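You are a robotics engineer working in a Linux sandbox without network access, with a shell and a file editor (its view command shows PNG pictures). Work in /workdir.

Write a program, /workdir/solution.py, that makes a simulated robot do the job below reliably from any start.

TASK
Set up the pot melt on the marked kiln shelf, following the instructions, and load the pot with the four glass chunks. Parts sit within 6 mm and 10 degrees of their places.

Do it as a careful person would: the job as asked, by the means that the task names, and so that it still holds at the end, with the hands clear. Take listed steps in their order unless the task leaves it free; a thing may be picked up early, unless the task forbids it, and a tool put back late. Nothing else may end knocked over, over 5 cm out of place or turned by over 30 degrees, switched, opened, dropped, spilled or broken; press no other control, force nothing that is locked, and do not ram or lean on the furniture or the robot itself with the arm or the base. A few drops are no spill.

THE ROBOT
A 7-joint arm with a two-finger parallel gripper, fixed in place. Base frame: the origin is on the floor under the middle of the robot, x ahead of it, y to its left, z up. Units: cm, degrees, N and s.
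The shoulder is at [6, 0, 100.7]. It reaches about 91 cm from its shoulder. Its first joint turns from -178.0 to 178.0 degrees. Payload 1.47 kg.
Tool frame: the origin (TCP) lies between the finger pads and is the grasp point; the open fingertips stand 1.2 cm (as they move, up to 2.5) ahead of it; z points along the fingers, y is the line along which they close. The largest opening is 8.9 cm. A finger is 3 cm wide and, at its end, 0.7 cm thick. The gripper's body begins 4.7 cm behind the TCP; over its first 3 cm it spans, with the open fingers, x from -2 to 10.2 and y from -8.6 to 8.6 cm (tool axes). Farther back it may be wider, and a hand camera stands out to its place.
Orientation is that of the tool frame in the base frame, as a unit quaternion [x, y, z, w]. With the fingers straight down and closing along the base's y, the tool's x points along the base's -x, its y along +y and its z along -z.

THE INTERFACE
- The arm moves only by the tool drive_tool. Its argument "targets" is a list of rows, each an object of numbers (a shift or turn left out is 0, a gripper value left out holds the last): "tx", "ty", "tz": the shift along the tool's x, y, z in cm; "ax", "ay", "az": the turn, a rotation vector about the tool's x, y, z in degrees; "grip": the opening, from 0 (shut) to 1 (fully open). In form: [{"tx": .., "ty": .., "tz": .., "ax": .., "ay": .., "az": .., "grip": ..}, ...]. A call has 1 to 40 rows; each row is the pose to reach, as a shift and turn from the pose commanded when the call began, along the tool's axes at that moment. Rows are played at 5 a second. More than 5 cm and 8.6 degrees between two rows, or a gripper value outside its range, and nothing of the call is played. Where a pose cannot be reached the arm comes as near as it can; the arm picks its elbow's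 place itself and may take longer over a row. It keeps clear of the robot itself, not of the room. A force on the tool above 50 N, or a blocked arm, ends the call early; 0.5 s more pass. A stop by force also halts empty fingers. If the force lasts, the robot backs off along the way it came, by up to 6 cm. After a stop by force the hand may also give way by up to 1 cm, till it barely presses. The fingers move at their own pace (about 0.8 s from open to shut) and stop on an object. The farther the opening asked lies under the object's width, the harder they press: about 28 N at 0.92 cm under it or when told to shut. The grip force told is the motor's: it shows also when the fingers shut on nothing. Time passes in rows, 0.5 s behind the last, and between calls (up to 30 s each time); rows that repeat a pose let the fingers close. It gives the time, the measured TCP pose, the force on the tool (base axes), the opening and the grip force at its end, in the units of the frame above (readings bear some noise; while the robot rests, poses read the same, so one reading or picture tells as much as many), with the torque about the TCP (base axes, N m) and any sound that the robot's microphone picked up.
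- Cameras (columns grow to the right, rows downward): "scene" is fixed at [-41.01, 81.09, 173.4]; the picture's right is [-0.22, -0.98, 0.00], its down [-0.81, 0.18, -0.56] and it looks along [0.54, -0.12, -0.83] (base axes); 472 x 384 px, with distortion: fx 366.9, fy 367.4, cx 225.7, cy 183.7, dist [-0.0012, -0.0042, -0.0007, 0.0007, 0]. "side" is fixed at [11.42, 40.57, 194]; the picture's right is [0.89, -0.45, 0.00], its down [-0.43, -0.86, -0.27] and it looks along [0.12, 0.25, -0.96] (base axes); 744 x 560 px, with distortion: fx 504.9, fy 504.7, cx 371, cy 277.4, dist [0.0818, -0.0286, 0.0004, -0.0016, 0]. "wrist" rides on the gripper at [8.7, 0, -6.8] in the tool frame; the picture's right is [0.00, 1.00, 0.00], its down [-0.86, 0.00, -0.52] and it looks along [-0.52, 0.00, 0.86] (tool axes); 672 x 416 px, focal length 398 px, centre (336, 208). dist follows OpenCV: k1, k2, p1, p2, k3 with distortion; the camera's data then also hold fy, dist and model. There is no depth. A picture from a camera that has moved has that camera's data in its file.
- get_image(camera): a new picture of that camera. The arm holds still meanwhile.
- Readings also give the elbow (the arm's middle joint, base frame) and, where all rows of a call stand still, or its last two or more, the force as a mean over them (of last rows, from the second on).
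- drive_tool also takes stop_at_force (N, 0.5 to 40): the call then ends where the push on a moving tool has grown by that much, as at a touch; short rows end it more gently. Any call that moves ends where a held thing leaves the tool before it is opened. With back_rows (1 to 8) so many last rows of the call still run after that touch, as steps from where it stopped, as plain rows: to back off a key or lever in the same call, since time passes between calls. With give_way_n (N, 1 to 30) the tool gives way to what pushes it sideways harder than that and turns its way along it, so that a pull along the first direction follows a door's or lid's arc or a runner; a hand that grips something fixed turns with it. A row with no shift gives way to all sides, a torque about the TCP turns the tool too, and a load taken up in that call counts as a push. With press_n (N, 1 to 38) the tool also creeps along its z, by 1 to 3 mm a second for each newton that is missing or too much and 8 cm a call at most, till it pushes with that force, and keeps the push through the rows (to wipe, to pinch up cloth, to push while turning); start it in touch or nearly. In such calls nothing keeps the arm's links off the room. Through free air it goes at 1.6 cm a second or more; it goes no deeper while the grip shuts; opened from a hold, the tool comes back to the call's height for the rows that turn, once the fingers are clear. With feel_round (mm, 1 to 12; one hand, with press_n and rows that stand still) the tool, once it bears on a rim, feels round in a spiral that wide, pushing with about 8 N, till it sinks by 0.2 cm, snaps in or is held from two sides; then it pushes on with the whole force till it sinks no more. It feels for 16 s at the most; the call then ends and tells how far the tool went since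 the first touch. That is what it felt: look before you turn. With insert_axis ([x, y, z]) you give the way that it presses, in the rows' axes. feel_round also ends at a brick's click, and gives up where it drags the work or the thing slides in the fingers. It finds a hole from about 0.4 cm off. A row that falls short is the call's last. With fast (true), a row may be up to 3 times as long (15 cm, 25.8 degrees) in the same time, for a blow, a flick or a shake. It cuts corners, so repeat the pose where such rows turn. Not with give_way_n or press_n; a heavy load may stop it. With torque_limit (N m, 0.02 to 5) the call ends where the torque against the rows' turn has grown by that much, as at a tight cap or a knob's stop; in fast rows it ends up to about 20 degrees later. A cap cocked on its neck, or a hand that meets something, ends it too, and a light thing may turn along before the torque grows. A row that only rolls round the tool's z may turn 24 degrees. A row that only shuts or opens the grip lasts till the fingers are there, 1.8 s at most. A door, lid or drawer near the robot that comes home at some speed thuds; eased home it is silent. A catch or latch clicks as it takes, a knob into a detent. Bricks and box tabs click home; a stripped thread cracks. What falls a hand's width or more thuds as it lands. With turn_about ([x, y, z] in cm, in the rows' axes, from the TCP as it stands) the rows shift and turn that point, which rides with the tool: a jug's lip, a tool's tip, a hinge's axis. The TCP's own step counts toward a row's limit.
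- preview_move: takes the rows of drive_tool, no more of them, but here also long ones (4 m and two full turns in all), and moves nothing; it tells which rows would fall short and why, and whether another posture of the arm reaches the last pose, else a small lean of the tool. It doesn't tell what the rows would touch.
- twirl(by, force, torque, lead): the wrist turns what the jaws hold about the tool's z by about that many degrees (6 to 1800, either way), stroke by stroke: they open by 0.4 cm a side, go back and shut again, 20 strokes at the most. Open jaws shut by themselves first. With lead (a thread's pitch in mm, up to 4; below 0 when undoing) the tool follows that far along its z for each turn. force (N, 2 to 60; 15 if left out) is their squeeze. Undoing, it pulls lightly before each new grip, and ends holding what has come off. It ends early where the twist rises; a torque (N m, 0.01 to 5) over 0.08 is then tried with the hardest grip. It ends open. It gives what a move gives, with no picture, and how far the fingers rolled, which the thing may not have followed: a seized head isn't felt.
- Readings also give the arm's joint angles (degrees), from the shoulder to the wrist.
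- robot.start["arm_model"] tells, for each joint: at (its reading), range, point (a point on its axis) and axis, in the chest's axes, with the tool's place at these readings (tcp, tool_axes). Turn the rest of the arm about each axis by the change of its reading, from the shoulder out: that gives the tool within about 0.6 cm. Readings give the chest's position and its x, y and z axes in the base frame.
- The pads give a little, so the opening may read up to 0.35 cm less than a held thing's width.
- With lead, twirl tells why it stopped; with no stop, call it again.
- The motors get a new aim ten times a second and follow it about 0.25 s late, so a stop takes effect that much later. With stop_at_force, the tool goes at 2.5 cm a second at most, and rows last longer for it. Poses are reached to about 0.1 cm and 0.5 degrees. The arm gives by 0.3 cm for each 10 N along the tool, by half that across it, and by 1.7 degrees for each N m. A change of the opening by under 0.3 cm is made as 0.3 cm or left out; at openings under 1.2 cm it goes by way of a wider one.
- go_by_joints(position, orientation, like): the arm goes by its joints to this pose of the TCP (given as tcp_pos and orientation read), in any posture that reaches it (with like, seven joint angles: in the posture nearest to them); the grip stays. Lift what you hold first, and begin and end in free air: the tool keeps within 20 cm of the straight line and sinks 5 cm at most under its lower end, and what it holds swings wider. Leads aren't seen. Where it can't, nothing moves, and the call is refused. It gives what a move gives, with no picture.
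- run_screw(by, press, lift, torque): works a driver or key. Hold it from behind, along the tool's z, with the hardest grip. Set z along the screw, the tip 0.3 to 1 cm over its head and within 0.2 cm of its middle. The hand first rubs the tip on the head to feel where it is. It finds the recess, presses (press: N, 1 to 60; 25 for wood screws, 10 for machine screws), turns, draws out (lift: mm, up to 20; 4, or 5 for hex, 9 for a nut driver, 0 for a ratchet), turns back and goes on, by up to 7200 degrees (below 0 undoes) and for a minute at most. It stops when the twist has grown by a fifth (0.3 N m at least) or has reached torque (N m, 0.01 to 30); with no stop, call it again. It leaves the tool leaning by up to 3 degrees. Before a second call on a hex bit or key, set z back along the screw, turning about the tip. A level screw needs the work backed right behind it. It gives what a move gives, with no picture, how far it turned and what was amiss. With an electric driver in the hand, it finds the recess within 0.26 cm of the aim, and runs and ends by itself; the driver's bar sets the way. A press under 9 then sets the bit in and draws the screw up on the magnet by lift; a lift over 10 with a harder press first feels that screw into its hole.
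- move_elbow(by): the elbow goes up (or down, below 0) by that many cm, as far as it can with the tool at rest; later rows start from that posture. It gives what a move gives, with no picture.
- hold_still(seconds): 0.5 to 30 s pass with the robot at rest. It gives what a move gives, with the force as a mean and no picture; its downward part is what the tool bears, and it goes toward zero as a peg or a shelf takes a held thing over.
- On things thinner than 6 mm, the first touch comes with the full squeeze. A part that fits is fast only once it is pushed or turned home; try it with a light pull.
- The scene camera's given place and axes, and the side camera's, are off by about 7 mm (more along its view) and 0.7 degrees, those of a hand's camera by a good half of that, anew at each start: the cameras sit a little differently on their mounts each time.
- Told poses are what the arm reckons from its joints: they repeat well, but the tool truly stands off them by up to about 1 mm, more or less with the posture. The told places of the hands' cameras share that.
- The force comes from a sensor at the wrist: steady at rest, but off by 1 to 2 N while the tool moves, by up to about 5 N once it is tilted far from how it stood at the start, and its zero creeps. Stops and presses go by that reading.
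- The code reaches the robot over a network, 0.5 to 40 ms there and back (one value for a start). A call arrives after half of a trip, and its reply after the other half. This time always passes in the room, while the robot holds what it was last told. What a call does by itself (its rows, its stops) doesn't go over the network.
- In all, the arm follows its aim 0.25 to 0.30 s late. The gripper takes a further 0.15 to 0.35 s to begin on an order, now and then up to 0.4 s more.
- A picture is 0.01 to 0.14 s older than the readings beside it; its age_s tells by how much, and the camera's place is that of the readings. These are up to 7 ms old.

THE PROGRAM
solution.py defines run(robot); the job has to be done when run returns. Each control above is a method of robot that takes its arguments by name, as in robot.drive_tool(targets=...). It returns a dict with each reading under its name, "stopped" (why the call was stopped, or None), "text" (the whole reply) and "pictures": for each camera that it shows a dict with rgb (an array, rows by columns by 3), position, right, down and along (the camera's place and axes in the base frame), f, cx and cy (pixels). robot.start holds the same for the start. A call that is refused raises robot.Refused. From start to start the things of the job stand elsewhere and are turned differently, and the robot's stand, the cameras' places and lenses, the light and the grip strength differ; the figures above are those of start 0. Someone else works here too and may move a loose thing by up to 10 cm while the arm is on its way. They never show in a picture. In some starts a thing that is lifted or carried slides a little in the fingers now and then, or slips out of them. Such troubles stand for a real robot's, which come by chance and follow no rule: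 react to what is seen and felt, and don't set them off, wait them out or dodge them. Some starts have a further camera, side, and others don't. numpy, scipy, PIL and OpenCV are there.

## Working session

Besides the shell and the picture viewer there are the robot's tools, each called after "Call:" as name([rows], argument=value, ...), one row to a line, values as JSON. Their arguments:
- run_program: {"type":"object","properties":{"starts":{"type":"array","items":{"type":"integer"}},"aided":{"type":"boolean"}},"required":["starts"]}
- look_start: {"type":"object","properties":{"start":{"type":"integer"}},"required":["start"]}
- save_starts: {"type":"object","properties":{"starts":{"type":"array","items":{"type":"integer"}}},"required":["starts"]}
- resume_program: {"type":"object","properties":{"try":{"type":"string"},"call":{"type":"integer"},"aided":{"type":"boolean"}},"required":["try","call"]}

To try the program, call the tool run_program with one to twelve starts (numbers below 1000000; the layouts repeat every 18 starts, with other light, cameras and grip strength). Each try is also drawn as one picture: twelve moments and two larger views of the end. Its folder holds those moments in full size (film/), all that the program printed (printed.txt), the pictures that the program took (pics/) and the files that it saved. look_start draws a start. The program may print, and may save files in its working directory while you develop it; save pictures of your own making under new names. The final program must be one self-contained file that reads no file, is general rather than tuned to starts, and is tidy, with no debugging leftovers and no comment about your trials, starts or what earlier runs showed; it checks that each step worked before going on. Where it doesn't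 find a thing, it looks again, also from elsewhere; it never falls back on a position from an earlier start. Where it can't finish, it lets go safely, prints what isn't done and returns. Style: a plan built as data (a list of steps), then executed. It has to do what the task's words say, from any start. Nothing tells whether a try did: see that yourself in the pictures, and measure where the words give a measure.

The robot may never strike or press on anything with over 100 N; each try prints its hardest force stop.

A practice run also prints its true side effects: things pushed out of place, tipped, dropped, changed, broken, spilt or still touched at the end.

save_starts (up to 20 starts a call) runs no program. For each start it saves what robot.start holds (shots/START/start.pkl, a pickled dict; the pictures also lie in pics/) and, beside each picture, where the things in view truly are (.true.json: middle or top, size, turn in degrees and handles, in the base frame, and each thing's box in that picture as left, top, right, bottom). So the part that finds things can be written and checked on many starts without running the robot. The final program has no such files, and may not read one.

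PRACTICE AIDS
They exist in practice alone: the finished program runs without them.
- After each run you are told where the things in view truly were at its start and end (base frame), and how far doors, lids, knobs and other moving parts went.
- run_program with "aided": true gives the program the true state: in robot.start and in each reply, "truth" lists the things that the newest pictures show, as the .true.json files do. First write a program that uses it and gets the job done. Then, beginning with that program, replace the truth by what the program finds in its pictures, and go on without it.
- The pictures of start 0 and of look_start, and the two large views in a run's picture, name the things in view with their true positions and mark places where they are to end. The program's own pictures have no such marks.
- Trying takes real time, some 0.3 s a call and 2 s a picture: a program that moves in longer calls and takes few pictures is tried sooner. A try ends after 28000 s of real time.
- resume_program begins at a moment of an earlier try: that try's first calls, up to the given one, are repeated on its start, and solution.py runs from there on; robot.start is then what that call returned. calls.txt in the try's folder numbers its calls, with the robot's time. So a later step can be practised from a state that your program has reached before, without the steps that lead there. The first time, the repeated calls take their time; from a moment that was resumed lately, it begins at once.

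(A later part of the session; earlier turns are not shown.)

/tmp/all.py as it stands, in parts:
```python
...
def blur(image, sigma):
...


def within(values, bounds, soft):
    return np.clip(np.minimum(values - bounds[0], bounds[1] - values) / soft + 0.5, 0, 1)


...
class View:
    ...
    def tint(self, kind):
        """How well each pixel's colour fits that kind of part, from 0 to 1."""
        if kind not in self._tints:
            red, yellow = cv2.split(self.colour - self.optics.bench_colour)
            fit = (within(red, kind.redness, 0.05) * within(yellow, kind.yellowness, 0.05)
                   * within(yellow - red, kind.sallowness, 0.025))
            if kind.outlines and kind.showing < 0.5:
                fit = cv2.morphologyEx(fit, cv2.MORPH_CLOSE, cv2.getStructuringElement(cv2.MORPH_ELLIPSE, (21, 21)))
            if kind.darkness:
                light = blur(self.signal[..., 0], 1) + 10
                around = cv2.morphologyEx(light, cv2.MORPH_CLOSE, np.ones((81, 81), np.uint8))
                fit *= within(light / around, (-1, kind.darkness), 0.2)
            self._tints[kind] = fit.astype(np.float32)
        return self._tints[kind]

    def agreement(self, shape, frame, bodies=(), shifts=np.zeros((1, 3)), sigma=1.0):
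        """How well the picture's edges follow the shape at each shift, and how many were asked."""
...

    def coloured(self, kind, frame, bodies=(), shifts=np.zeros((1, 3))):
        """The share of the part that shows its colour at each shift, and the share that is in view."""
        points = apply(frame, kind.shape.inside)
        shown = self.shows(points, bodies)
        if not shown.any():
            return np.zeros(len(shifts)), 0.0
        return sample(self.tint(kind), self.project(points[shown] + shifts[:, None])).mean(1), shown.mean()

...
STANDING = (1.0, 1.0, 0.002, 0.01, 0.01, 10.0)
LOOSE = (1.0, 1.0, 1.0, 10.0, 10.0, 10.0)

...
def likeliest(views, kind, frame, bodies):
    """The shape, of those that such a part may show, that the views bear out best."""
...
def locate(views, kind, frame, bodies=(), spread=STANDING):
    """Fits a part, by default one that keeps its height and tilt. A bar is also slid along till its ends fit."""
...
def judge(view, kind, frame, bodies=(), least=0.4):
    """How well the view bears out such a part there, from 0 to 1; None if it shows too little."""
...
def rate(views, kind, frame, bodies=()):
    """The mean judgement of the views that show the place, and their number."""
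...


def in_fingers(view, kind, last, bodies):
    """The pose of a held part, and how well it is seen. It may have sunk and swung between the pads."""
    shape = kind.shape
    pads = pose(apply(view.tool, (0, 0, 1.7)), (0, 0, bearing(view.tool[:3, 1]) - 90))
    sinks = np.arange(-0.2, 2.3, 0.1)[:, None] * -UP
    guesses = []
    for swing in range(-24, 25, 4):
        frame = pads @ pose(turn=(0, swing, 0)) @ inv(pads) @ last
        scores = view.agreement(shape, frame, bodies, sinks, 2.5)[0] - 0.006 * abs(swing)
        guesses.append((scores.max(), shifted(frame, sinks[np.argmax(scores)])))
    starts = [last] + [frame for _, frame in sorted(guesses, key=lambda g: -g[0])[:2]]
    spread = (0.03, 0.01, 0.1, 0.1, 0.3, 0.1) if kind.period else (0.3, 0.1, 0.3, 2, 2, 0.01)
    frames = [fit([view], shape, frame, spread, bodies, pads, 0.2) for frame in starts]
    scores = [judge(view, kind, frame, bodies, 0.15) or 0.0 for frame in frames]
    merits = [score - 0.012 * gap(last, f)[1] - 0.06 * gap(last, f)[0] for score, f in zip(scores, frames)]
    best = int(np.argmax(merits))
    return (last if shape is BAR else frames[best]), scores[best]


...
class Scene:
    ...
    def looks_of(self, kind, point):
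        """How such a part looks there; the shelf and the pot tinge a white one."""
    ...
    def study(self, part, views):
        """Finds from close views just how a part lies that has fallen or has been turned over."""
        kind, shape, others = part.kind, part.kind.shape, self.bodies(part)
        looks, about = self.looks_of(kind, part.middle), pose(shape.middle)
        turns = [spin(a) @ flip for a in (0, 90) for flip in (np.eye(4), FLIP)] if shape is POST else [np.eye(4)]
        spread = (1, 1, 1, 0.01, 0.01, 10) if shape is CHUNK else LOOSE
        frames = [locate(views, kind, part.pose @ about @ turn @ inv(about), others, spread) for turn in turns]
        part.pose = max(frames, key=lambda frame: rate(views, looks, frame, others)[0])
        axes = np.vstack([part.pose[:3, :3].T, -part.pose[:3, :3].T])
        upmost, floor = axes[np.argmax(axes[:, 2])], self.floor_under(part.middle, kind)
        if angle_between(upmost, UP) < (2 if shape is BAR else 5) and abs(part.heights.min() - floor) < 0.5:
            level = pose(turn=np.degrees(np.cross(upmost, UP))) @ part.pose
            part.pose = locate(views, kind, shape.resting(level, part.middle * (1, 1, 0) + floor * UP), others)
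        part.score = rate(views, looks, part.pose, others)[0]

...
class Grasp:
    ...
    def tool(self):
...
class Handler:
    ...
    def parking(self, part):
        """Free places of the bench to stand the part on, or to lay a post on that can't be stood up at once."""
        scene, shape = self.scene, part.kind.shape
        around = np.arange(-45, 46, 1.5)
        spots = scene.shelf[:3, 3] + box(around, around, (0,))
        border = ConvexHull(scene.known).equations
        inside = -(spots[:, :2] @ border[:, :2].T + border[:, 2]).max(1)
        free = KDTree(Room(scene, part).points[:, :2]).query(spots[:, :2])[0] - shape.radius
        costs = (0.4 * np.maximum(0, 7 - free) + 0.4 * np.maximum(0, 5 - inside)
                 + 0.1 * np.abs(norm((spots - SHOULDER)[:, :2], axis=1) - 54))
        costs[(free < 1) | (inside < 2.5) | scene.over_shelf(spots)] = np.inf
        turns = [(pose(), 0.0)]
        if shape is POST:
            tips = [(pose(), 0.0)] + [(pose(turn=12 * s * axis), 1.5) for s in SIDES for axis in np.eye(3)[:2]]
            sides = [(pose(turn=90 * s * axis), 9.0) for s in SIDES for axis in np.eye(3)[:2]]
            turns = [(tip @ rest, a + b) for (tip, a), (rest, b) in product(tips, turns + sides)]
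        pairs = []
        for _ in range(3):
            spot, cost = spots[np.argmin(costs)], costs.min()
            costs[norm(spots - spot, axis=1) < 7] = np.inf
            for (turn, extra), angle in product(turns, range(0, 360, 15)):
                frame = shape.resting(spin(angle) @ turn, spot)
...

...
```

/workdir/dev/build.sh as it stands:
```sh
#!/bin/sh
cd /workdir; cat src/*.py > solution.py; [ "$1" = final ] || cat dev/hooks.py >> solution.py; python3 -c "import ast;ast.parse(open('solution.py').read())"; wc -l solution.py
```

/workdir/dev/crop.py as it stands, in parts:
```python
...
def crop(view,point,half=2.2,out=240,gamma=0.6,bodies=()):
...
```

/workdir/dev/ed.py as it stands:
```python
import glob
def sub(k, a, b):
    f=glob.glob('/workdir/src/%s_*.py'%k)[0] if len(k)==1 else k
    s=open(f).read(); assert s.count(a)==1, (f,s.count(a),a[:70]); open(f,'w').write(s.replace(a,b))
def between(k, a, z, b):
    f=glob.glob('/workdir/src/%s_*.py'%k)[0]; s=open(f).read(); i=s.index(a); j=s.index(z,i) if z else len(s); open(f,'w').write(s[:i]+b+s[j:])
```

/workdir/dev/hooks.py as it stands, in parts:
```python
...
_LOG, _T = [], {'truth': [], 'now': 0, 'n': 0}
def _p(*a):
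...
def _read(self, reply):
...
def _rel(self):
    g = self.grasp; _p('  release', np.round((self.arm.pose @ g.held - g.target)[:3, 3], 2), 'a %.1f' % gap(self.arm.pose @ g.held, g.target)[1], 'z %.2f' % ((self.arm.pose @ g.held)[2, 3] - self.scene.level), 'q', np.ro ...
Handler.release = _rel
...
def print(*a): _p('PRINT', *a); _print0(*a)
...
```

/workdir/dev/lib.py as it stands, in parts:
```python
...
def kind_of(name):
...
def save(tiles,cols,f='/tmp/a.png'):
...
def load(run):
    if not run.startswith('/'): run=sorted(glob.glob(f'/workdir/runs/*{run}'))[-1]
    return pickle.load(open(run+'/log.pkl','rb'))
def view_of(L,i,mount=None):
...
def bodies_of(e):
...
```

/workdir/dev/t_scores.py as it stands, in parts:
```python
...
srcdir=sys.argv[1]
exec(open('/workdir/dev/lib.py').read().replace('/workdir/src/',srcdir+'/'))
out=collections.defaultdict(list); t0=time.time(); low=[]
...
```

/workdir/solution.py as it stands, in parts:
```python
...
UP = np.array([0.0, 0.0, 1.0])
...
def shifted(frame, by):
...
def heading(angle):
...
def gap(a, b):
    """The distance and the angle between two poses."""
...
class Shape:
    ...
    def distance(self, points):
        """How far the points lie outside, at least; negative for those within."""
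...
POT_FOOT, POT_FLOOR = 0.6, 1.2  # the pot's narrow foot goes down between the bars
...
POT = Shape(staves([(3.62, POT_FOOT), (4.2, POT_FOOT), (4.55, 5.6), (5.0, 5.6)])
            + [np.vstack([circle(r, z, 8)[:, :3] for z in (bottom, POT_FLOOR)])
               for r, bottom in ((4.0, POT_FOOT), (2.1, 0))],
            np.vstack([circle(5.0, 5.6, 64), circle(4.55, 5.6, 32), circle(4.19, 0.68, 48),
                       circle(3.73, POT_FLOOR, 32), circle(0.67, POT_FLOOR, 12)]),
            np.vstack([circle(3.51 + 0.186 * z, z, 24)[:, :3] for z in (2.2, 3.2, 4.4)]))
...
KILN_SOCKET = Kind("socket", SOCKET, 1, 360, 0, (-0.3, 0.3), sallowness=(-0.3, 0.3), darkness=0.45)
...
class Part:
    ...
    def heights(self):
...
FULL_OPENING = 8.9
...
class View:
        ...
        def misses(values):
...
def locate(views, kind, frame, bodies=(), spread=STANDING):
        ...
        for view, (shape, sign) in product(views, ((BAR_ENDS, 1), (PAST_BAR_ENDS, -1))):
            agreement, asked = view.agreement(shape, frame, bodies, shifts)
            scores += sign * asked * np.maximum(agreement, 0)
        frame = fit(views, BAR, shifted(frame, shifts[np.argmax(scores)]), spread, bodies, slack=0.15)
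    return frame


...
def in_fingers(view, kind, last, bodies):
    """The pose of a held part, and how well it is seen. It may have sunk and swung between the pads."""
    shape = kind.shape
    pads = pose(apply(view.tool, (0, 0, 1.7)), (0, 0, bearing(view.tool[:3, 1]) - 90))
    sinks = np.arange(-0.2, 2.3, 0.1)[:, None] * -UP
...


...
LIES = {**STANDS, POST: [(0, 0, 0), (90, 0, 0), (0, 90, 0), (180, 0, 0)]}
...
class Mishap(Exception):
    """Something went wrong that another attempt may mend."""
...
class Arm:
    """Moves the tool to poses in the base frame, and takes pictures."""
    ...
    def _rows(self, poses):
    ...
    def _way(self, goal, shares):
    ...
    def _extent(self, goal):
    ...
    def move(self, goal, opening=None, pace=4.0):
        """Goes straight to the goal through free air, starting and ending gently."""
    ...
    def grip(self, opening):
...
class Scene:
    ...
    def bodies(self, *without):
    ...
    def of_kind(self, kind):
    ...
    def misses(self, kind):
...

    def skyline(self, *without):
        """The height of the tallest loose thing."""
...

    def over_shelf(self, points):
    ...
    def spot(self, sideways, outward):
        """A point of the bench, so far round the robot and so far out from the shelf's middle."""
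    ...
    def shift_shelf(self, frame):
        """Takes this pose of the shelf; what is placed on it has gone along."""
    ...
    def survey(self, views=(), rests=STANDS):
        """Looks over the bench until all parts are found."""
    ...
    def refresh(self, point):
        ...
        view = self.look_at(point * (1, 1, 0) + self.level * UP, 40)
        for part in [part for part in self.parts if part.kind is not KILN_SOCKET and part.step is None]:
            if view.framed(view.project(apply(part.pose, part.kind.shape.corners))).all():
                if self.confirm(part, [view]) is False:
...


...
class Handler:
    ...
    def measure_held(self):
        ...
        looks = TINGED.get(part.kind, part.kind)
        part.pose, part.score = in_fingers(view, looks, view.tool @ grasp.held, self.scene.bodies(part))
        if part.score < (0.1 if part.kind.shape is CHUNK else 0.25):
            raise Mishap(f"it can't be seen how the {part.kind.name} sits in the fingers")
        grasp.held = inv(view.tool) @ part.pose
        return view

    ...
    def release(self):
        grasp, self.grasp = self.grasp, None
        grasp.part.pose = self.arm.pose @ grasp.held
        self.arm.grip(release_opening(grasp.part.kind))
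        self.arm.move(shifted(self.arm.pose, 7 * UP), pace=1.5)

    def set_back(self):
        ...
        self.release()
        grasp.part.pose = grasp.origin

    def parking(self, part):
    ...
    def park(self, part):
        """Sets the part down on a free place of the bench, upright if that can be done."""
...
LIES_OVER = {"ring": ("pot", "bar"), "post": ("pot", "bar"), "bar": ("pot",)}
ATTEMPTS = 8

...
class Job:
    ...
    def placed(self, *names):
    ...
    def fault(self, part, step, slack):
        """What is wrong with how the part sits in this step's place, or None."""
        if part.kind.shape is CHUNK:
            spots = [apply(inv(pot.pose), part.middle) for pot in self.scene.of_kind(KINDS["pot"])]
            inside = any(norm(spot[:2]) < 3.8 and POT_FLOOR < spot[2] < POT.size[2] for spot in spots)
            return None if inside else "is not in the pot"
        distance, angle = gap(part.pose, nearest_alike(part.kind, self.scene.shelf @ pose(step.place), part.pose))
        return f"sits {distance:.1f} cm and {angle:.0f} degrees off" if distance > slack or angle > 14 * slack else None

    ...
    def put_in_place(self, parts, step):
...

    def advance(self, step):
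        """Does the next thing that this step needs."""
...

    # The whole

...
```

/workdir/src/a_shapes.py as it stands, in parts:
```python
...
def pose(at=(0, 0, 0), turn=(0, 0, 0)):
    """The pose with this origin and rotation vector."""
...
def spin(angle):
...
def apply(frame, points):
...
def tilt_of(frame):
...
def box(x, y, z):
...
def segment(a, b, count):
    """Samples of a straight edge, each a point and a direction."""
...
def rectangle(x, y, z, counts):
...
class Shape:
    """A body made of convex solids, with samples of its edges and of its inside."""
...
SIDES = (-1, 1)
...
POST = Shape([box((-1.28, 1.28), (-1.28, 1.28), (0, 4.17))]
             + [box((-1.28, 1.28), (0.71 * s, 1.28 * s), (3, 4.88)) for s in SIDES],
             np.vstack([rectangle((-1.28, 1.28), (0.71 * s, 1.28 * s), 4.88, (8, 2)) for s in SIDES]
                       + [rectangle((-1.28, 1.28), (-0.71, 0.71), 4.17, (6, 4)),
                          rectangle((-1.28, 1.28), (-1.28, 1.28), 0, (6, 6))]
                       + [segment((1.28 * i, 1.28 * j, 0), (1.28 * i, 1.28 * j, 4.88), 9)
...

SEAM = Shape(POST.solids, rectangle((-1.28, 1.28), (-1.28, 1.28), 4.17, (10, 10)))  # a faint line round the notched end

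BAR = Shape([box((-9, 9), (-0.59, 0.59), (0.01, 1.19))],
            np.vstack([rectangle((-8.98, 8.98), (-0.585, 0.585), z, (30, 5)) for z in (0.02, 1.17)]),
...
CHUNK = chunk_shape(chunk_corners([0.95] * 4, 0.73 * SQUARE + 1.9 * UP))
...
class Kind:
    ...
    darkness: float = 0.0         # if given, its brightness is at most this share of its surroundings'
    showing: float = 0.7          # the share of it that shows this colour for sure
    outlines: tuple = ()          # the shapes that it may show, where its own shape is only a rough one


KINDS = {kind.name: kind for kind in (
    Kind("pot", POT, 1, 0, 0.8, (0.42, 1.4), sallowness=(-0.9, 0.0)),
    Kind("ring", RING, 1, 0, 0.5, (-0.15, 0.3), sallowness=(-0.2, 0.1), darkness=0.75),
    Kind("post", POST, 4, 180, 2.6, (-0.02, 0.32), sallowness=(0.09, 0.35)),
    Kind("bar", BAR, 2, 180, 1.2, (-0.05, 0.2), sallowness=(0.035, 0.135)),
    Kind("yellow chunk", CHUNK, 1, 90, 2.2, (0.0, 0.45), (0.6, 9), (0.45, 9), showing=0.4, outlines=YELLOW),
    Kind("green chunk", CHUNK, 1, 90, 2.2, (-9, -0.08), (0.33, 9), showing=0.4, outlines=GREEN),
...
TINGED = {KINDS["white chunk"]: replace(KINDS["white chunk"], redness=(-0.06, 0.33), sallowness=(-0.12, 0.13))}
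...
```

View /tmp/a.png

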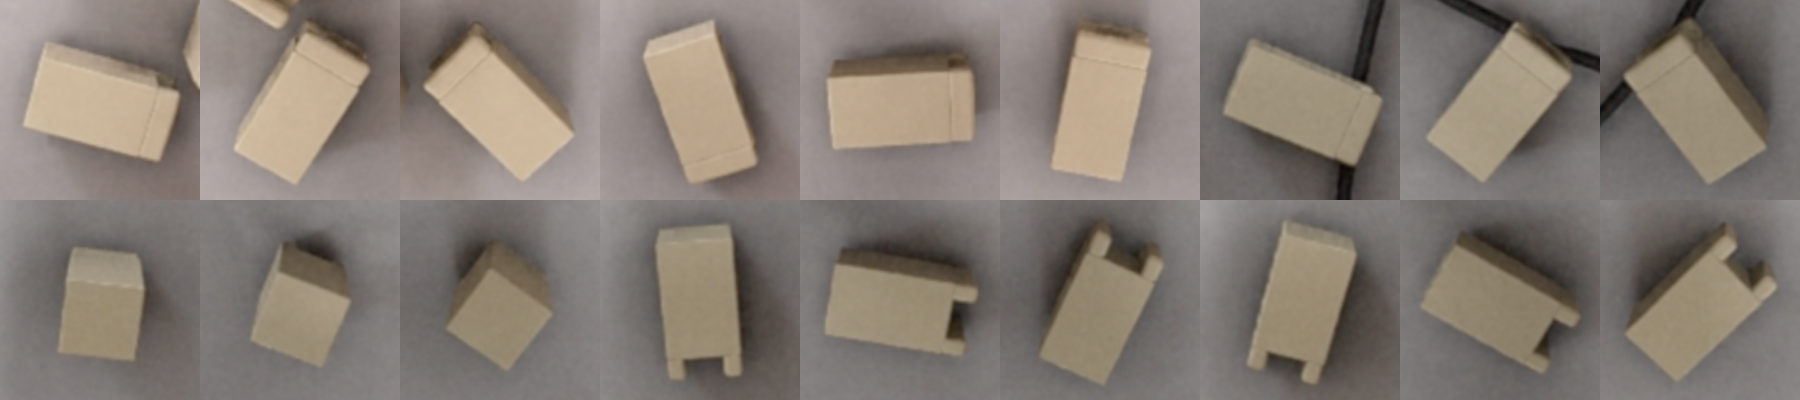

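```bash
cd /workdir/dev && python3 - <<'E'
from ed import *
between('a','SEAM = Shape','BAR = Shape([box((-9, 9)','''NOTCH = Shape(POST.solids, np.vstack(  # a faint seam runs round the post at the notch's floor
    [rectangle((-1.28, 1.28), (-1.28, 1.28), 4.17, (20, 20)), rectangle((-1.28, 1.28), (-0.71, 0.71), 4.88, (6, 0))]
    + [segment((1.28 * i, 0.71 * j, 4.17), (1.28 * i, 0.71 * j, 4.88), 4) for i, j in product(SIDES, SIDES)]))

''')
sub('a','''    showing: float = 0.7          # the share of it that shows this colour for sure
''','''    showing: float = 0.7          # the share of it that shows this colour for sure
    glare: int = 0                # if given, highlights up to so many pixels wide count as its colour
''')
s=open('/workdir/src/a_shapes.py').read().replace('showing=0.4, outlines','showing=0.4, glare=21, outlines'); open('/workdir/src/a_shapes.py','w').write(s)
sub('b','''            if kind.outlines and kind.showing < 0.5:
                fit = cv2.morphologyEx(fit, cv2.MORPH_CLOSE, cv2.getStructuringElement(cv2.MORPH_ELLIPSE, (21, 21)))
''','''            if kind.glare:
                fit = closed(fit * (blur(fit, 1.5) > 0.4), kind.glare)
''')
sub('b','''                around = cv2.morphologyEx(light, cv2.MORPH_CLOSE, np.ones((81, 81), np.uint8))
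                fit *= within(light / around, (-1, kind.darkness), 0.2)''','''                fit *= within(light / closed(light, 81), (-1, kind.darkness), 0.2)''')
sub('b','''def within(values''','''def closed(image, width):
    return cv2.morphologyEx(image, cv2.MORPH_CLOSE, np.ones((width, width), np.uint8))


def within(values''')
sub('b','''    def coloured(self''','''    def evidence(self, shape, frame, bodies=(), shifts=np.zeros((1, 3))):
        """The agreement, summed over the edge samples that are in sight."""
        return np.multiply(*self.agreement(shape, frame, bodies, shifts))

    def coloured(self''')
sub('b','''def in_fingers(''','''def sort_out_post(views, frame, bodies):
    """Of the four ways in which a post can fill about this space, the one that the views bear out."""
    kind, about = KINDS["post"], pose(POST.middle)
    frames = [locate(views, kind, frame @ about @ spin(angle) @ pose(turn=(flip, 0, 0)) @ inv(about), bodies, LOOSE)
              for angle, flip in product((0, 90), (0, 180))]
    return max(frames, key=lambda f: rate(views, kind, f, bodies)[0]
               + np.mean([view.evidence(NOTCH, f, bodies) for view in views]) / 100)


def in_fingers(''')
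between('d','''        looks, about = self.looks_of''','''        axes = np.vstack''','''        if shape is POST:
            part.pose = sort_out_post(views, part.pose, others)
        else:
            part.pose = locate(views, kind, part.pose, others, UPRIGHT if shape is CHUNK else LOOSE)
''')
sub('d','''        part.score = rate(views, looks, part.pose, others)[0]''','''        part.score = rate(views, self.looks_of(kind, part.middle), part.pose, others)[0]''')
sub('b','''LOOSE = (''','''UPRIGHT = (1.0, 1.0, 1.0, 0.01, 0.01, 10.0)
LOOSE = (''')
E
cat > t_held.py <<'E'
import sys,glob,time,pickle,collections
exec(open('/workdir/dev/lib.py').read().replace('/workdir/src/',sys.argv[1]+'/'))
out=collections.defaultdict(list); bad=[]
for run in sorted(glob.glob('/workdir/runs/'+sys.argv[2])):
    L=load(run)
    for i,e in enumerate(L):
        if not e['held']: continue
        v=view_of(L,i); k=KINDS[e['held'][0]]; last=v.tool@e['held'][1]; mid=apply(last,k.shape.middle)
        T=[t for t in e['truth'] if 'centre' in t and kind_of(t['name']) is k and norm(mid-t['centre'])<3]
        if not T: continue
        B=bodies_of(e); me=min([b for b in B if b[0] is k.shape],key=lambda b:min(norm(apply(b[1],k.shape.middle)[:2]-apply(w,k.shape.middle)[:2]) for w in [view_of(L,j).tool@e['held'][1] for j in (i,i-1)])) if k.count>1 else [b for b,p in zip(B[1:],e['parts']) if p[0]==k.name][0]
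        f,s=in_fingers(v,TINGED.get(k,k),last,[b for b in B if b is not me])
        err=norm(apply(f,k.shape.middle)-T[0]['centre']); dt=abs(tilt_of(f)-T[0]['tilt']) if k.shape is not CHUNK else 0
        out[k.name].append((s,err,dt))
        if err>.45 or dt>5 or s<.3: bad.append((run[-11:],i,k.name,round(s,2),round(float(err),2),round(dt)))
for k in sorted(out):
    a=np.array(out[k]); print('%-14s n%4d'%(k,len(a)),np.percentile(a[:,0],[0,5,50]).round(2),'err',np.percentile(a[:,1],[50,95,100]).round(2),'tilt',np.percentile(a[:,2],[50,95,100]).round(1))
print(bad)
E
(python3 t_held.py /tmp/src_v16 '01[56]*' > /tmp/s_old.txt 2>&1 & python3 t_held.py /workdir/src '01[56]*' > /tmp/s_new.txt 2>&1; wait); cat /tmp/s_old.txt /tmp/s_new.txt
```

```text
bar            n  85 [0.61 0.66 0.79] err [0.12 0.22 0.34] tilt [0.2 0.6 0.9]
blue chunk     n  28 [0.46 0.48 0.58] err [0.34 0.88 0.94] tilt [0. 0. 0.]
green chunk    n  28 [0.49 0.52 0.63] err [0.79 0.99 1.04] tilt [0. 0. 0.]
post           n 191 [0.5  0.61 0.73] err [0.14 0.23 0.5 ] tilt [  0.2   0.9 178.9]
pot            n  42 [0.6  0.66 0.77] err [0.1  0.18 0.28] tilt [0.2 0.4 2. ]
ring           n  45 [0.74 0.76 0.83] err [0.09 0.16 0.19] tilt [0.2 0.5 0.9]
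white chunk    n  28 [0.4  0.42 0.54] err [0.21 0.87 0.92] tilt [0. 0. 0.]
yellow chunk   n  28 [0.45 0.49 0.68] err [0.2  1.04 1.07] tilt [0. 0. 0.]
[('015_start10', 88, 'green chunk', 0.65, 0.93, 0), ('015_start10', 89, 'green chunk', 0.65, 0.9, 0), ('015_start11', 91, 'yellow chunk', 0.45, 1.01, 0), ('015_start11', 92, 'yellow chunk', 0.58, 1.05, 0), ('015_start11', 104, 'green chunk', 0.57, 0.97, 0), ('015_start11', 105, 'green chunk', 0.58, 0.95, 0), ('015_start11', 116, 'blue chunk', 0.53, 0.73, 0), ('015_start11', 117, 'blue chunk', 0.53, 0.77, 0), ('015_start12', 50, 'post', 0.71, 0.5, 1), ('015_start13', 86, 'green chunk', 0.66, 0.9, 0), ('015_start13', 87, 'green chunk', 0.68, 0.88, 0), ('015_start14', 82, 'yellow chunk', 0.61, 1.07, 0), ('015_start14', 83, 'yellow chunk', 0.63, 1.01, 0), ('015_start14', 95, 'white chunk', 0.57, 0.53, 0), ('015_start15', 84, 'green chunk', 0.58, 0.87, 0), ('015_start15', 85, 'green chunk', 0.64, 0.79, 0), ('016_start16', 81, 'green chunk', 0.61, 0.9, 0), ('016_start16', 82, 'green chunk', 0.63, 0.8, 0), ('016_start16', 87, 'white chunk', 0.51, 0.9, 0), ('016_start16', 88, 'white chunk', 0.54, 0.92, 0), ('016_start16', 94, 'blue chunk', 0.68, 0.56, 0), ('016_start17', 84, 'green chunk', 0.52, 1.04, 0), ('016_start17', 85, 'green chunk', 0.49, 0.98, 0), ('016_start17', 103, 'blue chunk', 0.47, 0.84, 0), ('016_start17', 104, 'blue chunk', 0.46, 0.9, 0), ('/016_start2', 77, 'green chunk', 0.7, 0.99, 0), ('/016_start3', 81, 'white chunk', 0.54, 0.79, 0), ('/016_start3', 82, 'white chunk', 0.57, 0.82, 0), ('/016_start4', 76, 'green chunk', 0.53, 0.95, 0), ('/016_start4', 77, 'green chunk', 0.53, 0.95, 0), ('/016_start4', 82, 'white chunk', 0.42, 0.49, 0), ('/016_start4', 88, 'blue chunk', 0.49, 0.76, 0), ('/016_start4', 89, 'blue chunk',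 0.51, 0.94, 0), ('/016_start5', 45, 'post', 0.76, 0.07, 15), ('/016_start5', 46, 'post', 0.69, 0.08, 179), ('/016_start5', 47, 'post', 0.74, 0.14, 179), ('/016_start5', 78, 'post', 0.73, 0.19, 16), ('/016_start5', 79, 'post', 0.58, 0.23, 16), ('/016_start6', 81, 'green chunk', 0.7, 0.45, 0)]
bar            n  85 [0.61 0.66 0.79] err [0.12 0.22 0.34] tilt [0.2 0.6 0.9]
blue chunk     n  28 [0.45 0.47 0.75] err [0.28 0.72 0.82] tilt [0. 0. 0.]
green chunk    n  28 [0.48 0.49 0.68] err [0.31 1.01 1.16] tilt [0. 0. 0.]
post           n 191 [0.51 0.61 0.73] err [0.14 0.23 0.5 ] tilt [  0.2   0.8 178.9]
pot            n  42 [0.6  0.66 0.77] err [0.1  0.18 0.28] tilt [0.2 0.4 2. ]
ring           n  45 [0.74 0.76 0.83] err [0.09 0.16 0.19] tilt [0.2 0.5 0.9]
white chunk    n  28 [0.44 0.57 0.75] err [0.21 0.67 0.73] tilt [0. 0. 0.]
yellow chunk   n  28 [0.32 0.56 0.81] err [0.19 0.7  0.94] tilt [0. 0. 0.]
[('015_start10', 89, 'green chunk', 0.57, 1.16, 0), ('015_start11', 92, 'yellow chunk', 0.55, 0.92, 0), ('015_start11', 105, 'green chunk', 0.49, 1.0, 0), ('015_start11', 117, 'blue chunk', 0.47, 0.69, 0), ('015_start12', 50, 'post', 0.75, 0.5, 2), ('015_start12', 108, 'green chunk', 0.71, 0.47, 0), ('015_start13', 87, 'green chunk', 0.57, 1.01, 0), ('015_start14', 83, 'yellow chunk', 0.58, 0.94, 0), ('015_start15', 85, 'green chunk', 0.48, 0.92, 0), ('016_start16', 82, 'green chunk', 0.58, 0.8, 0), ('016_start16', 88, 'white chunk', 0.58, 0.73, 0), ('016_start16', 94, 'blue chunk', 0.71, 0.46, 0), ('016_start17', 85, 'green chunk', 0.49, 0.95, 0), ('016_start17', 97, 'white chunk', 0.6, 0.49, 0), ('016_start17', 104, 'blue chunk', 0.48, 0.82, 0), ('/016_start2', 77, 'green chunk', 0.69, 0.55, 0), ('/016_start3', 82, 'white chunk', 0.44, 0.71, 0), ('/016_start4', 77, 'green chunk',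 0.5, 0.82, 0), ('/016_start4', 82, 'white chunk', 0.64, 0.6, 0), ('/016_start4', 89, 'blue chunk', 0.45, 0.74, 0), ('/016_start5', 45, 'post', 0.87, 0.07, 15), ('/016_start5', 46, 'post', 0.8, 0.08, 179), ('/016_start5', 47, 'post', 0.87, 0.14, 179), ('/016_start5', 79, 'post', 0.72, 0.27, 16), ('/016_start6', 94, 'white chunk', 0.67, 0.53, 0)]
```

```bash
cd /workdir/dev && cat > t_heldchunk.py <<'E'
from crop import *
tiles=[]; rows=[]
for run in sorted(glob.glob('/workdir/runs/'+sys.argv[1])):
    L=load(run)
    for i,e in enumerate(L):
        if not e['held'] or 'chunk' not in e['held'][0]: continue
        if not L[i-1]['held']: held=e['held'][1]; 
        v=view_of(L,i); k=KINDS[e['held'][0]]; last=v.tool@held; mid=apply(last,k.shape.middle)
        T=[t for t in e['truth'] if 'centre' in t and kind_of(t['name']) is k]
        if not T: continue
        B=bodies_of(e); me=[b for b,p in zip(B[1:],e['parts']) if p[0]==k.name][0]; O=[b for b in B if b is not me]
        f,s=in_fingers(v,TINGED.get(k,k),last,O); dz=np.array([0,0,e['shelf'][2,3]-68.5])
        e0=norm(mid-dz-T[0]['centre']); e1=norm(apply(f,k.shape.middle)-dz-T[0]['centre'])
        rows.append((e0,e1,abs(tilt_of(last)-T[0]['tilt']),abs(tilt_of(f)-T[0]['tilt']),s))
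        if max(e0,e1)>.42:
            print(run[-11:],i,k.name,'err last %.2f fit %.2f  tilt last %.0f fit %.0f true %.0f  sc %.2f/%.2f'%(e0,e1,tilt_of(last),tilt_of(f),T[0]['tilt'],judge(v,TINGED.get(k,k),last,O,.15),s))
            tiles+=[crop(v,mid,half=2.6,out=220,bodies=[(likeliest([v],k,x,O),x)]) for x in (last,f)]
        held=inv(v.tool)@f
print(np.percentile(rows,[50,90,100],axis=0))
if tiles: save(tiles[:32],8)
E
python3 t_heldchunk.py '01[56]*'
```

```text
015_start12 108 green chunk err last 0.43 fit 0.50  tilt last 0 fit 0 true 0  sc 0.57/0.71
015_start12 109 green chunk err last 0.48 fit 0.44  tilt last 13 fit 13 true 12  sc 0.73/0.73
/016_start1 75 yellow chunk err last 0.47 fit 0.31  tilt last 10 fit 10 true 11  sc 0.78/0.83
016_start16 93 blue chunk err last 0.43 fit 0.44  tilt last 0 fit 0 true 0  sc 0.65/0.77
016_start16 94 blue chunk err last 0.48 fit 0.42  tilt last 11 fit 11 true 10  sc 0.73/0.73
016_start17 97 white chunk err last 0.32 fit 0.43  tilt last 0 fit 4 true 1  sc 0.42/0.60
016_start17 98 white chunk err last 0.42 fit 0.39  tilt last 11 fit 11 true 9  sc 0.73/0.71
/016_start2 77 green chunk err last 0.66 fit 0.30  tilt last 11 fit 11 true 9  sc 0.66/0.75
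/016_start4 82 white chunk err last 0.49 fit 0.57  tilt last 0 fit 0 true 0  sc 0.39/0.64
/016_start4 83 white chunk err last 0.48 fit 0.46  tilt last 10 fit 10 true 10  sc 0.74/0.73
/016_start6 94 white chunk err last 0.37 fit 0.50  tilt last 0 fit 0 true 0  sc 0.52/0.67
/016_start6 95 white chunk err last 0.46 fit 0.42  tilt last 10 fit 10 true 10  sc 0.79/0.80
[[0.2   0.212 0.212 0.224 0.754]
 [0.411 0.393 0.824 1.613 0.857]
 [0.663 0.57  3.907 4.132 0.926]]
```

View /tmp/a.png

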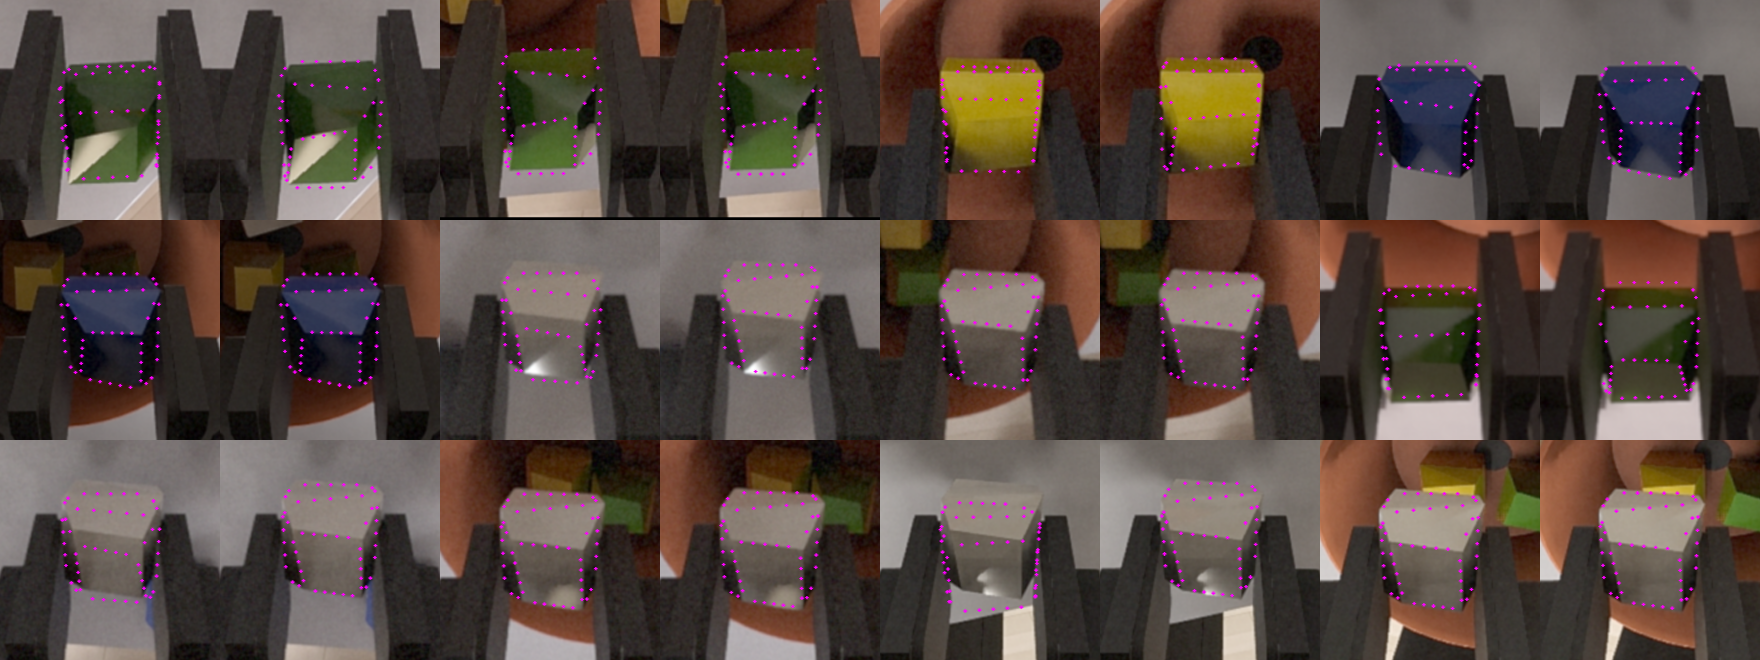

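```bash
cd /workdir && for d in runs/0{08,09,10,11,12,13,14,15,16}*; do [ -f $d/trace.txt ] && grep -B2 -A4 -E "SLIP|left the tool" $d/trace.txt | grep -E "held pic|SLIP|FIND|left the" | cut -c1-170 | sed "s|^|$(basename $d) |"; done | grep -v PRINT | head -50; grep -h "not seen where it was; looking" -A1 runs/01[3-6]*/trace.txt | cut -c1-200
```

```text
008_start1 [281]    stopped: stopped in row 6: the held thing left the tool; the commanded pose is now the measured one [0.3, 0.0, -0.5]
009_start5 [115]    SLIP at [34.3 53.8 74.3]
010_start8 [251]   held pic 39 sc 0.79 [-0.01  0.    4.98] (12.71 59.03 71.56 y128.6 t0.3) err [ 0.01  0.02 -0.  ] a-0 tilt0 open 2.59
010_start8 [253]    SLIP at [12.7 59.1 81.5]
015_start11 [371]   held pic 65 sc 0.72 [1.5  0.   2.76] (65.32 36.51 71.48 y45.0 t0.3) err [ 0.02  0.01 -0.02] a-0 tilt0 open 1.22
015_start11 [372]    SLIP at [64.3 35.4 79.9]
015_start11 [394]   FIND_AGAIN bar (65.34 36.45 68.49 y45.0 t0.0) -> (65.41 36.25 68.48 y44.2 t0.0) bar sc 0.83 err [ 0.01  0.05 -0.02] a0 tilt0 pic 70
015_start12 [185]   held pic 29 sc 0.77 [-0.05 -0.    4.97] (16.78 54.99 71.48 y-35.6 t0.0) err [ 0.08 -0.02 -0.08] a0 tilt0 open 2.59
015_start12 [186]    SLIP at [16.7 54.9 81.5]
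015_start12 [207]   FIND_AGAIN post (16.71 54.87 68.45 y-35.6 t0.0) -> (20.08 56.73 69.73 y-46.0 t90.0) post sc 0.78 err [ 0.04 -0.07 -0.07] a0 tilt90 pic 34
015_start14 [288]    SLIP at [69.1 31.8 74.7]
015_start14 [309]   FIND_AGAIN bar (69.99 32.64 68.51 y44.1 t0.0) -> (69.76 32.64 68.51 y43.9 t0.0) bar sc 0.91 err [-0.04  0.04  0.01] a-0 tilt0 pic 54
016_start5 [236]   held pic 36 sc 0.81 [-1.36 -0.    4.75] (23.83 70.62 71.43 y131.7 t0.4) err [ 0.13 -0.06 -0.23] a1 tilt0 open 2.6
016_start5 [238]    SLIP at [24.2 70.1 82.4]
016_start5 [260]   FIND_AGAIN post (23.72 70.61 68.44 y132.0 t0.0) -> (30.28 77.01 70.32 y-54.7 t97.3) post sc 0.78 err [ 0.11 -0.09 -0.09] a0 tilt82 pic 41
016_start5 [403]   held pic 67 sc 0.67 [1.39 0.01 4.98] (30.04 49.58 72.70 y-123.4 t90.0) err [ 0.1   0.02 -0.2 ] a13 tilt90 open 2.6
016_start5 [404]    SLIP at [25.9 52.3 81.4]
016_start5 [436]   FIND_AGAIN post (29.99 49.62 69.72 y-123.4 t90.0) -> (23.48 55.31 69.72 y136.7 t90.0) post sc 0.74 err [ 0.07 -0.05 -0.08] a6 tilt90 pic 74
[140] PRINT A post is not seen where it was; looking for it.
[155]   FIND_AGAIN post (19.58 39.24 68.47 y140.7 t0.0) -> (19.13 38.91 68.47 y145.0 t0.0) post sc 0.82 err [ 0.03  0.01 -0.09] a-0 tilt0 pic 25
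```

```bash
cd /workdir/dev && python3 - <<'E'
from ed import *
sub('b','''    shape = kind.shape
    pads = pose(''','''    shape = likeliest([view], kind, last, bodies)
    pads = pose(''')
sub('b','''            agreement, asked = view.agreement(shape, frame, bodies, shifts)
            scores += sign * asked * np.maximum(agreement, 0)
''','''            scores += sign * np.maximum(view.evidence(shape, frame, bodies, shifts), 0)
''')
sub('d','''    def skyline(self''','''    def loose(self):
        return [part for part in self.parts if part.step is None and part.kind is not KILN_SOCKET]

    def in_pot(self, part):
        spots = [apply(inv(pot.pose), part.middle) for pot in self.of_kind(KINDS["pot"]) if part.kind.shape is CHUNK]
        return any(norm(spot[:2]) < 3.8 and POT_FLOOR < spot[2] < POT.size[2] for spot in spots)

    def relocate(self, part, frame):
        """Notes a part's new pose; what is in the pot goes along with it."""
        for chunk in list(filter(self.in_pot, self.parts)) if part.kind.shape is POT else ():
            chunk.pose = frame @ inv(part.pose) @ chunk.pose
        part.pose = frame

    def skyline(self''')
sub('d','''        for part in [part for part in self.parts if part.kind is not KILN_SOCKET and part.step is None]:
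''','''        for part in self.loose():
''')
sub('f','''        part.pose, part.score = in_fingers(view, looks, view.tool @ grasp.held, self.scene.bodies(part))
        if part.score < (0.1 if part.kind.shape is CHUNK else 0.25):
            raise Mishap(f"it can't be seen how the {part.kind.name} sits in the fingers")
        grasp.held = inv(view.tool) @ part.pose
''','''        self.scene.relocate(part, view.tool @ grasp.held)
        frame, part.score = in_fingers(view, looks, part.pose, self.scene.bodies(part))
        if part.score < (0.1 if part.kind.shape is CHUNK else 0.25):
            raise Mishap(f"it can't be seen how the {part.kind.name} sits in the fingers")
        grasp.held = inv(view.tool) @ frame
''')
sub('f','''        grasp.part.pose = self.arm.pose @ grasp.held
''','''        self.scene.relocate(grasp.part, self.arm.pose @ grasp.held)
''')
sub('f','''        grasp.part.pose = grasp.origin
''','''        self.scene.relocate(grasp.part, grasp.origin)
''')
sub('g','''            spots = [apply(inv(pot.pose), part.middle) for pot in self.scene.of_kind(KINDS["pot"])]
            inside = any(norm(spot[:2]) < 3.8 and POT_FLOOR < spot[2] < POT.size[2] for spot in spots)
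            return None if inside else "is not in the pot"
''','''            return None if self.scene.in_pot(part) else "is not in the pot"
''')
sub('g','ATTEMPTS = 8','ATTEMPTS = 12')
between('g','    def advance(self','    # The whole','''    def covers(self, kind):
        """The placed parts that lie over such a part on the shelf, the uppermost first."""
        return self.placed(*LIES_OVER.get(kind.name, ()))

    def clear_away(self, part):
        """Sets the part on a free place of the bench; if it is hemmed in, a neighbour goes first."""
        scene = self.scene
        neighbours = sorted((other for other in scene.parts if other.kind is not KILN_SOCKET and not scene.in_pot(other)),
                            key=lambda other: other.kind.shape.distance(apply(inv(other.pose), part.middle)))
        uppermost = [(self.covers(other.kind) if other.step else []) + [other] for other in neighbours[:4]]
        for candidate in dict.fromkeys([part] + [pile[0] for pile in uppermost]):
            try:
                return self.handler.park(candidate)
            except NoWay as reason:
                print(f"Making room: {reason}.")
        raise Mishap(f"the {part.kind.name} can't be got at")

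    def advance(self, step):
        """Does the next thing that this step needs."""
        scene, kind = self.scene, KINDS[step.kind]
        if scene.misses(kind):
            scene.survey(rests=LIES)
        loose = [part for part in scene.loose() if part.kind is kind]
        if not loose:
            raise Mishap(f"no {kind.name} is to be found")
        for part in loose:
            if not self.fault(part, step, 0.35):
                part.step = step
                return
        strays = [part for part in scene.loose() if scene.over_shelf(part.middle) and not scene.in_pot(part)]
        in_the_way = self.covers(kind) + [part for part in strays if part.kind.shape is not kind.shape]
        in_the_way += [part for part in loose if kind.shape is POST and tilt_of(part.pose) > 35]
        if in_the_way:
            return self.clear_away(max(in_the_way, key=lambda part: part.heights.max()))
        choice = [part for part in loose if part in strays] or loose
        try:
            self.put_in_place(choice, step)
        except NoWay as reason:
            print(f"Putting {step.words}: {reason}; making room first.")
            self.clear_away(choice[0])

''')
sub('hooks.py',"g = self.grasp; _p('  release'","g = self.grasp; g.target is None or _p('  release'")
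open('inject.py','w').write('''

# ---- injected troubles (practice only) ----
_RATE = dict(RATES)
_move0 = Arm.move
def _move(self, goal, opening=None, pace=4.0):
    h = _T['job'].handler; plan = _T.get('drop')
    if plan is not None and h.grasp and _T.get('travel'):
        d = gap(self.pose, goal)[0]
        if plan[0] < d:
            n = int(np.clip(np.ceil(max(plan[0] / 2.5, self._extent(goal)[1] * plan[0] / d / 6)), 1, 30)); sh = np.linspace(0, plan[0] / d, n + 1)[1:]
            sh = np.r_[sh, np.minimum(1, sh[-1] + np.array([1, 2, 2.5, 2.5]) * min(plan[1], 6 * d / max(1, self._extent(goal)[1])) / d)]
            rows = self._rows(self._way(goal, sh))
            for r in rows[max(0, n - 1):]: r['grip'] = (self.opening + 1.5) / FULL_OPENING
            _T['drop'] = None; self._read(self.robot.drive_tool(targets=rows)); _p('INJECT drop', h.grasp.part.kind.name, np.round(self.pose[:3, 3], 1), 'shelf frame', np.round(apply(inv(h.scene.shelf), self.pose[:3, 3]), 1))
            self.grip(min(8, self.opening + 1)); self.move(shifted(self.pose, 3 * UP))
            raise Mishap('injected slip')
        plan[0] -= d
    _move0(self, goal, opening, pace)
Arm.move = _move
_travel0 = Handler.travel
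def _travel(self, goal, opening=None):
    rng = _T.setdefault('rng', np.random.default_rng(int(np.asarray(self.arm.robot.start['pictures']['wrist']['rgb']).astype(int).sum())))
    _T['drop'] = None
    if self.grasp:
        k = self.grasp.part.kind.name.split()[-1]; done = _T.setdefault('dropped', Counter())
        if rng.random() < _RATE.get(k, 0) and done[self.grasp.part.kind.name] < 1 + (k == 'post'):
            done[self.grasp.part.kind.name] += 1
            _T['drop'] = [rng.uniform(0.5, 14) if rng.random() < EARLY else rng.uniform(10, 8 + gap(self.arm.pose, goal)[0]), rng.uniform(0.5, 2.5)]
    elif rng.random() < _RATE.get('shelf', 0) and not _T.get('shelved'):
        _T['shelved'] = True; s = self.scene
        _T['shift'] = lambda: s.shift_shelf(shifted(s.shelf, rng.uniform(3, 10) * heading(rng.uniform(0, 360))) @ spin(rng.uniform(-20, 20)))
    _T['travel'] = True
    try: _travel0(self, goal, opening)
    finally: _T['travel'] = False
Handler.travel = _travel
''')
open('build.sh','w').write('''#!/bin/sh
# build.sh [final | inject "dict of rates" EARLY]
cd /workdir; cat src/*.py > solution.py; [ "$1" = final ] || cat dev/hooks.py >> solution.py
[ "$1" = inject ] && sed "s/RATES/$2/; s/EARLY/$3/" dev/inject.py >> solution.py
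python3 -c "import ast;ast.parse(open('solution.py').read())"; wc -l solution.py
''')
E
cd .. && dev/build.sh inject "ring=0.7, post=0.2, bar=0.35, pot=0.8, chunk=0.4" 0.8
```

```text
1874 solution.py
```

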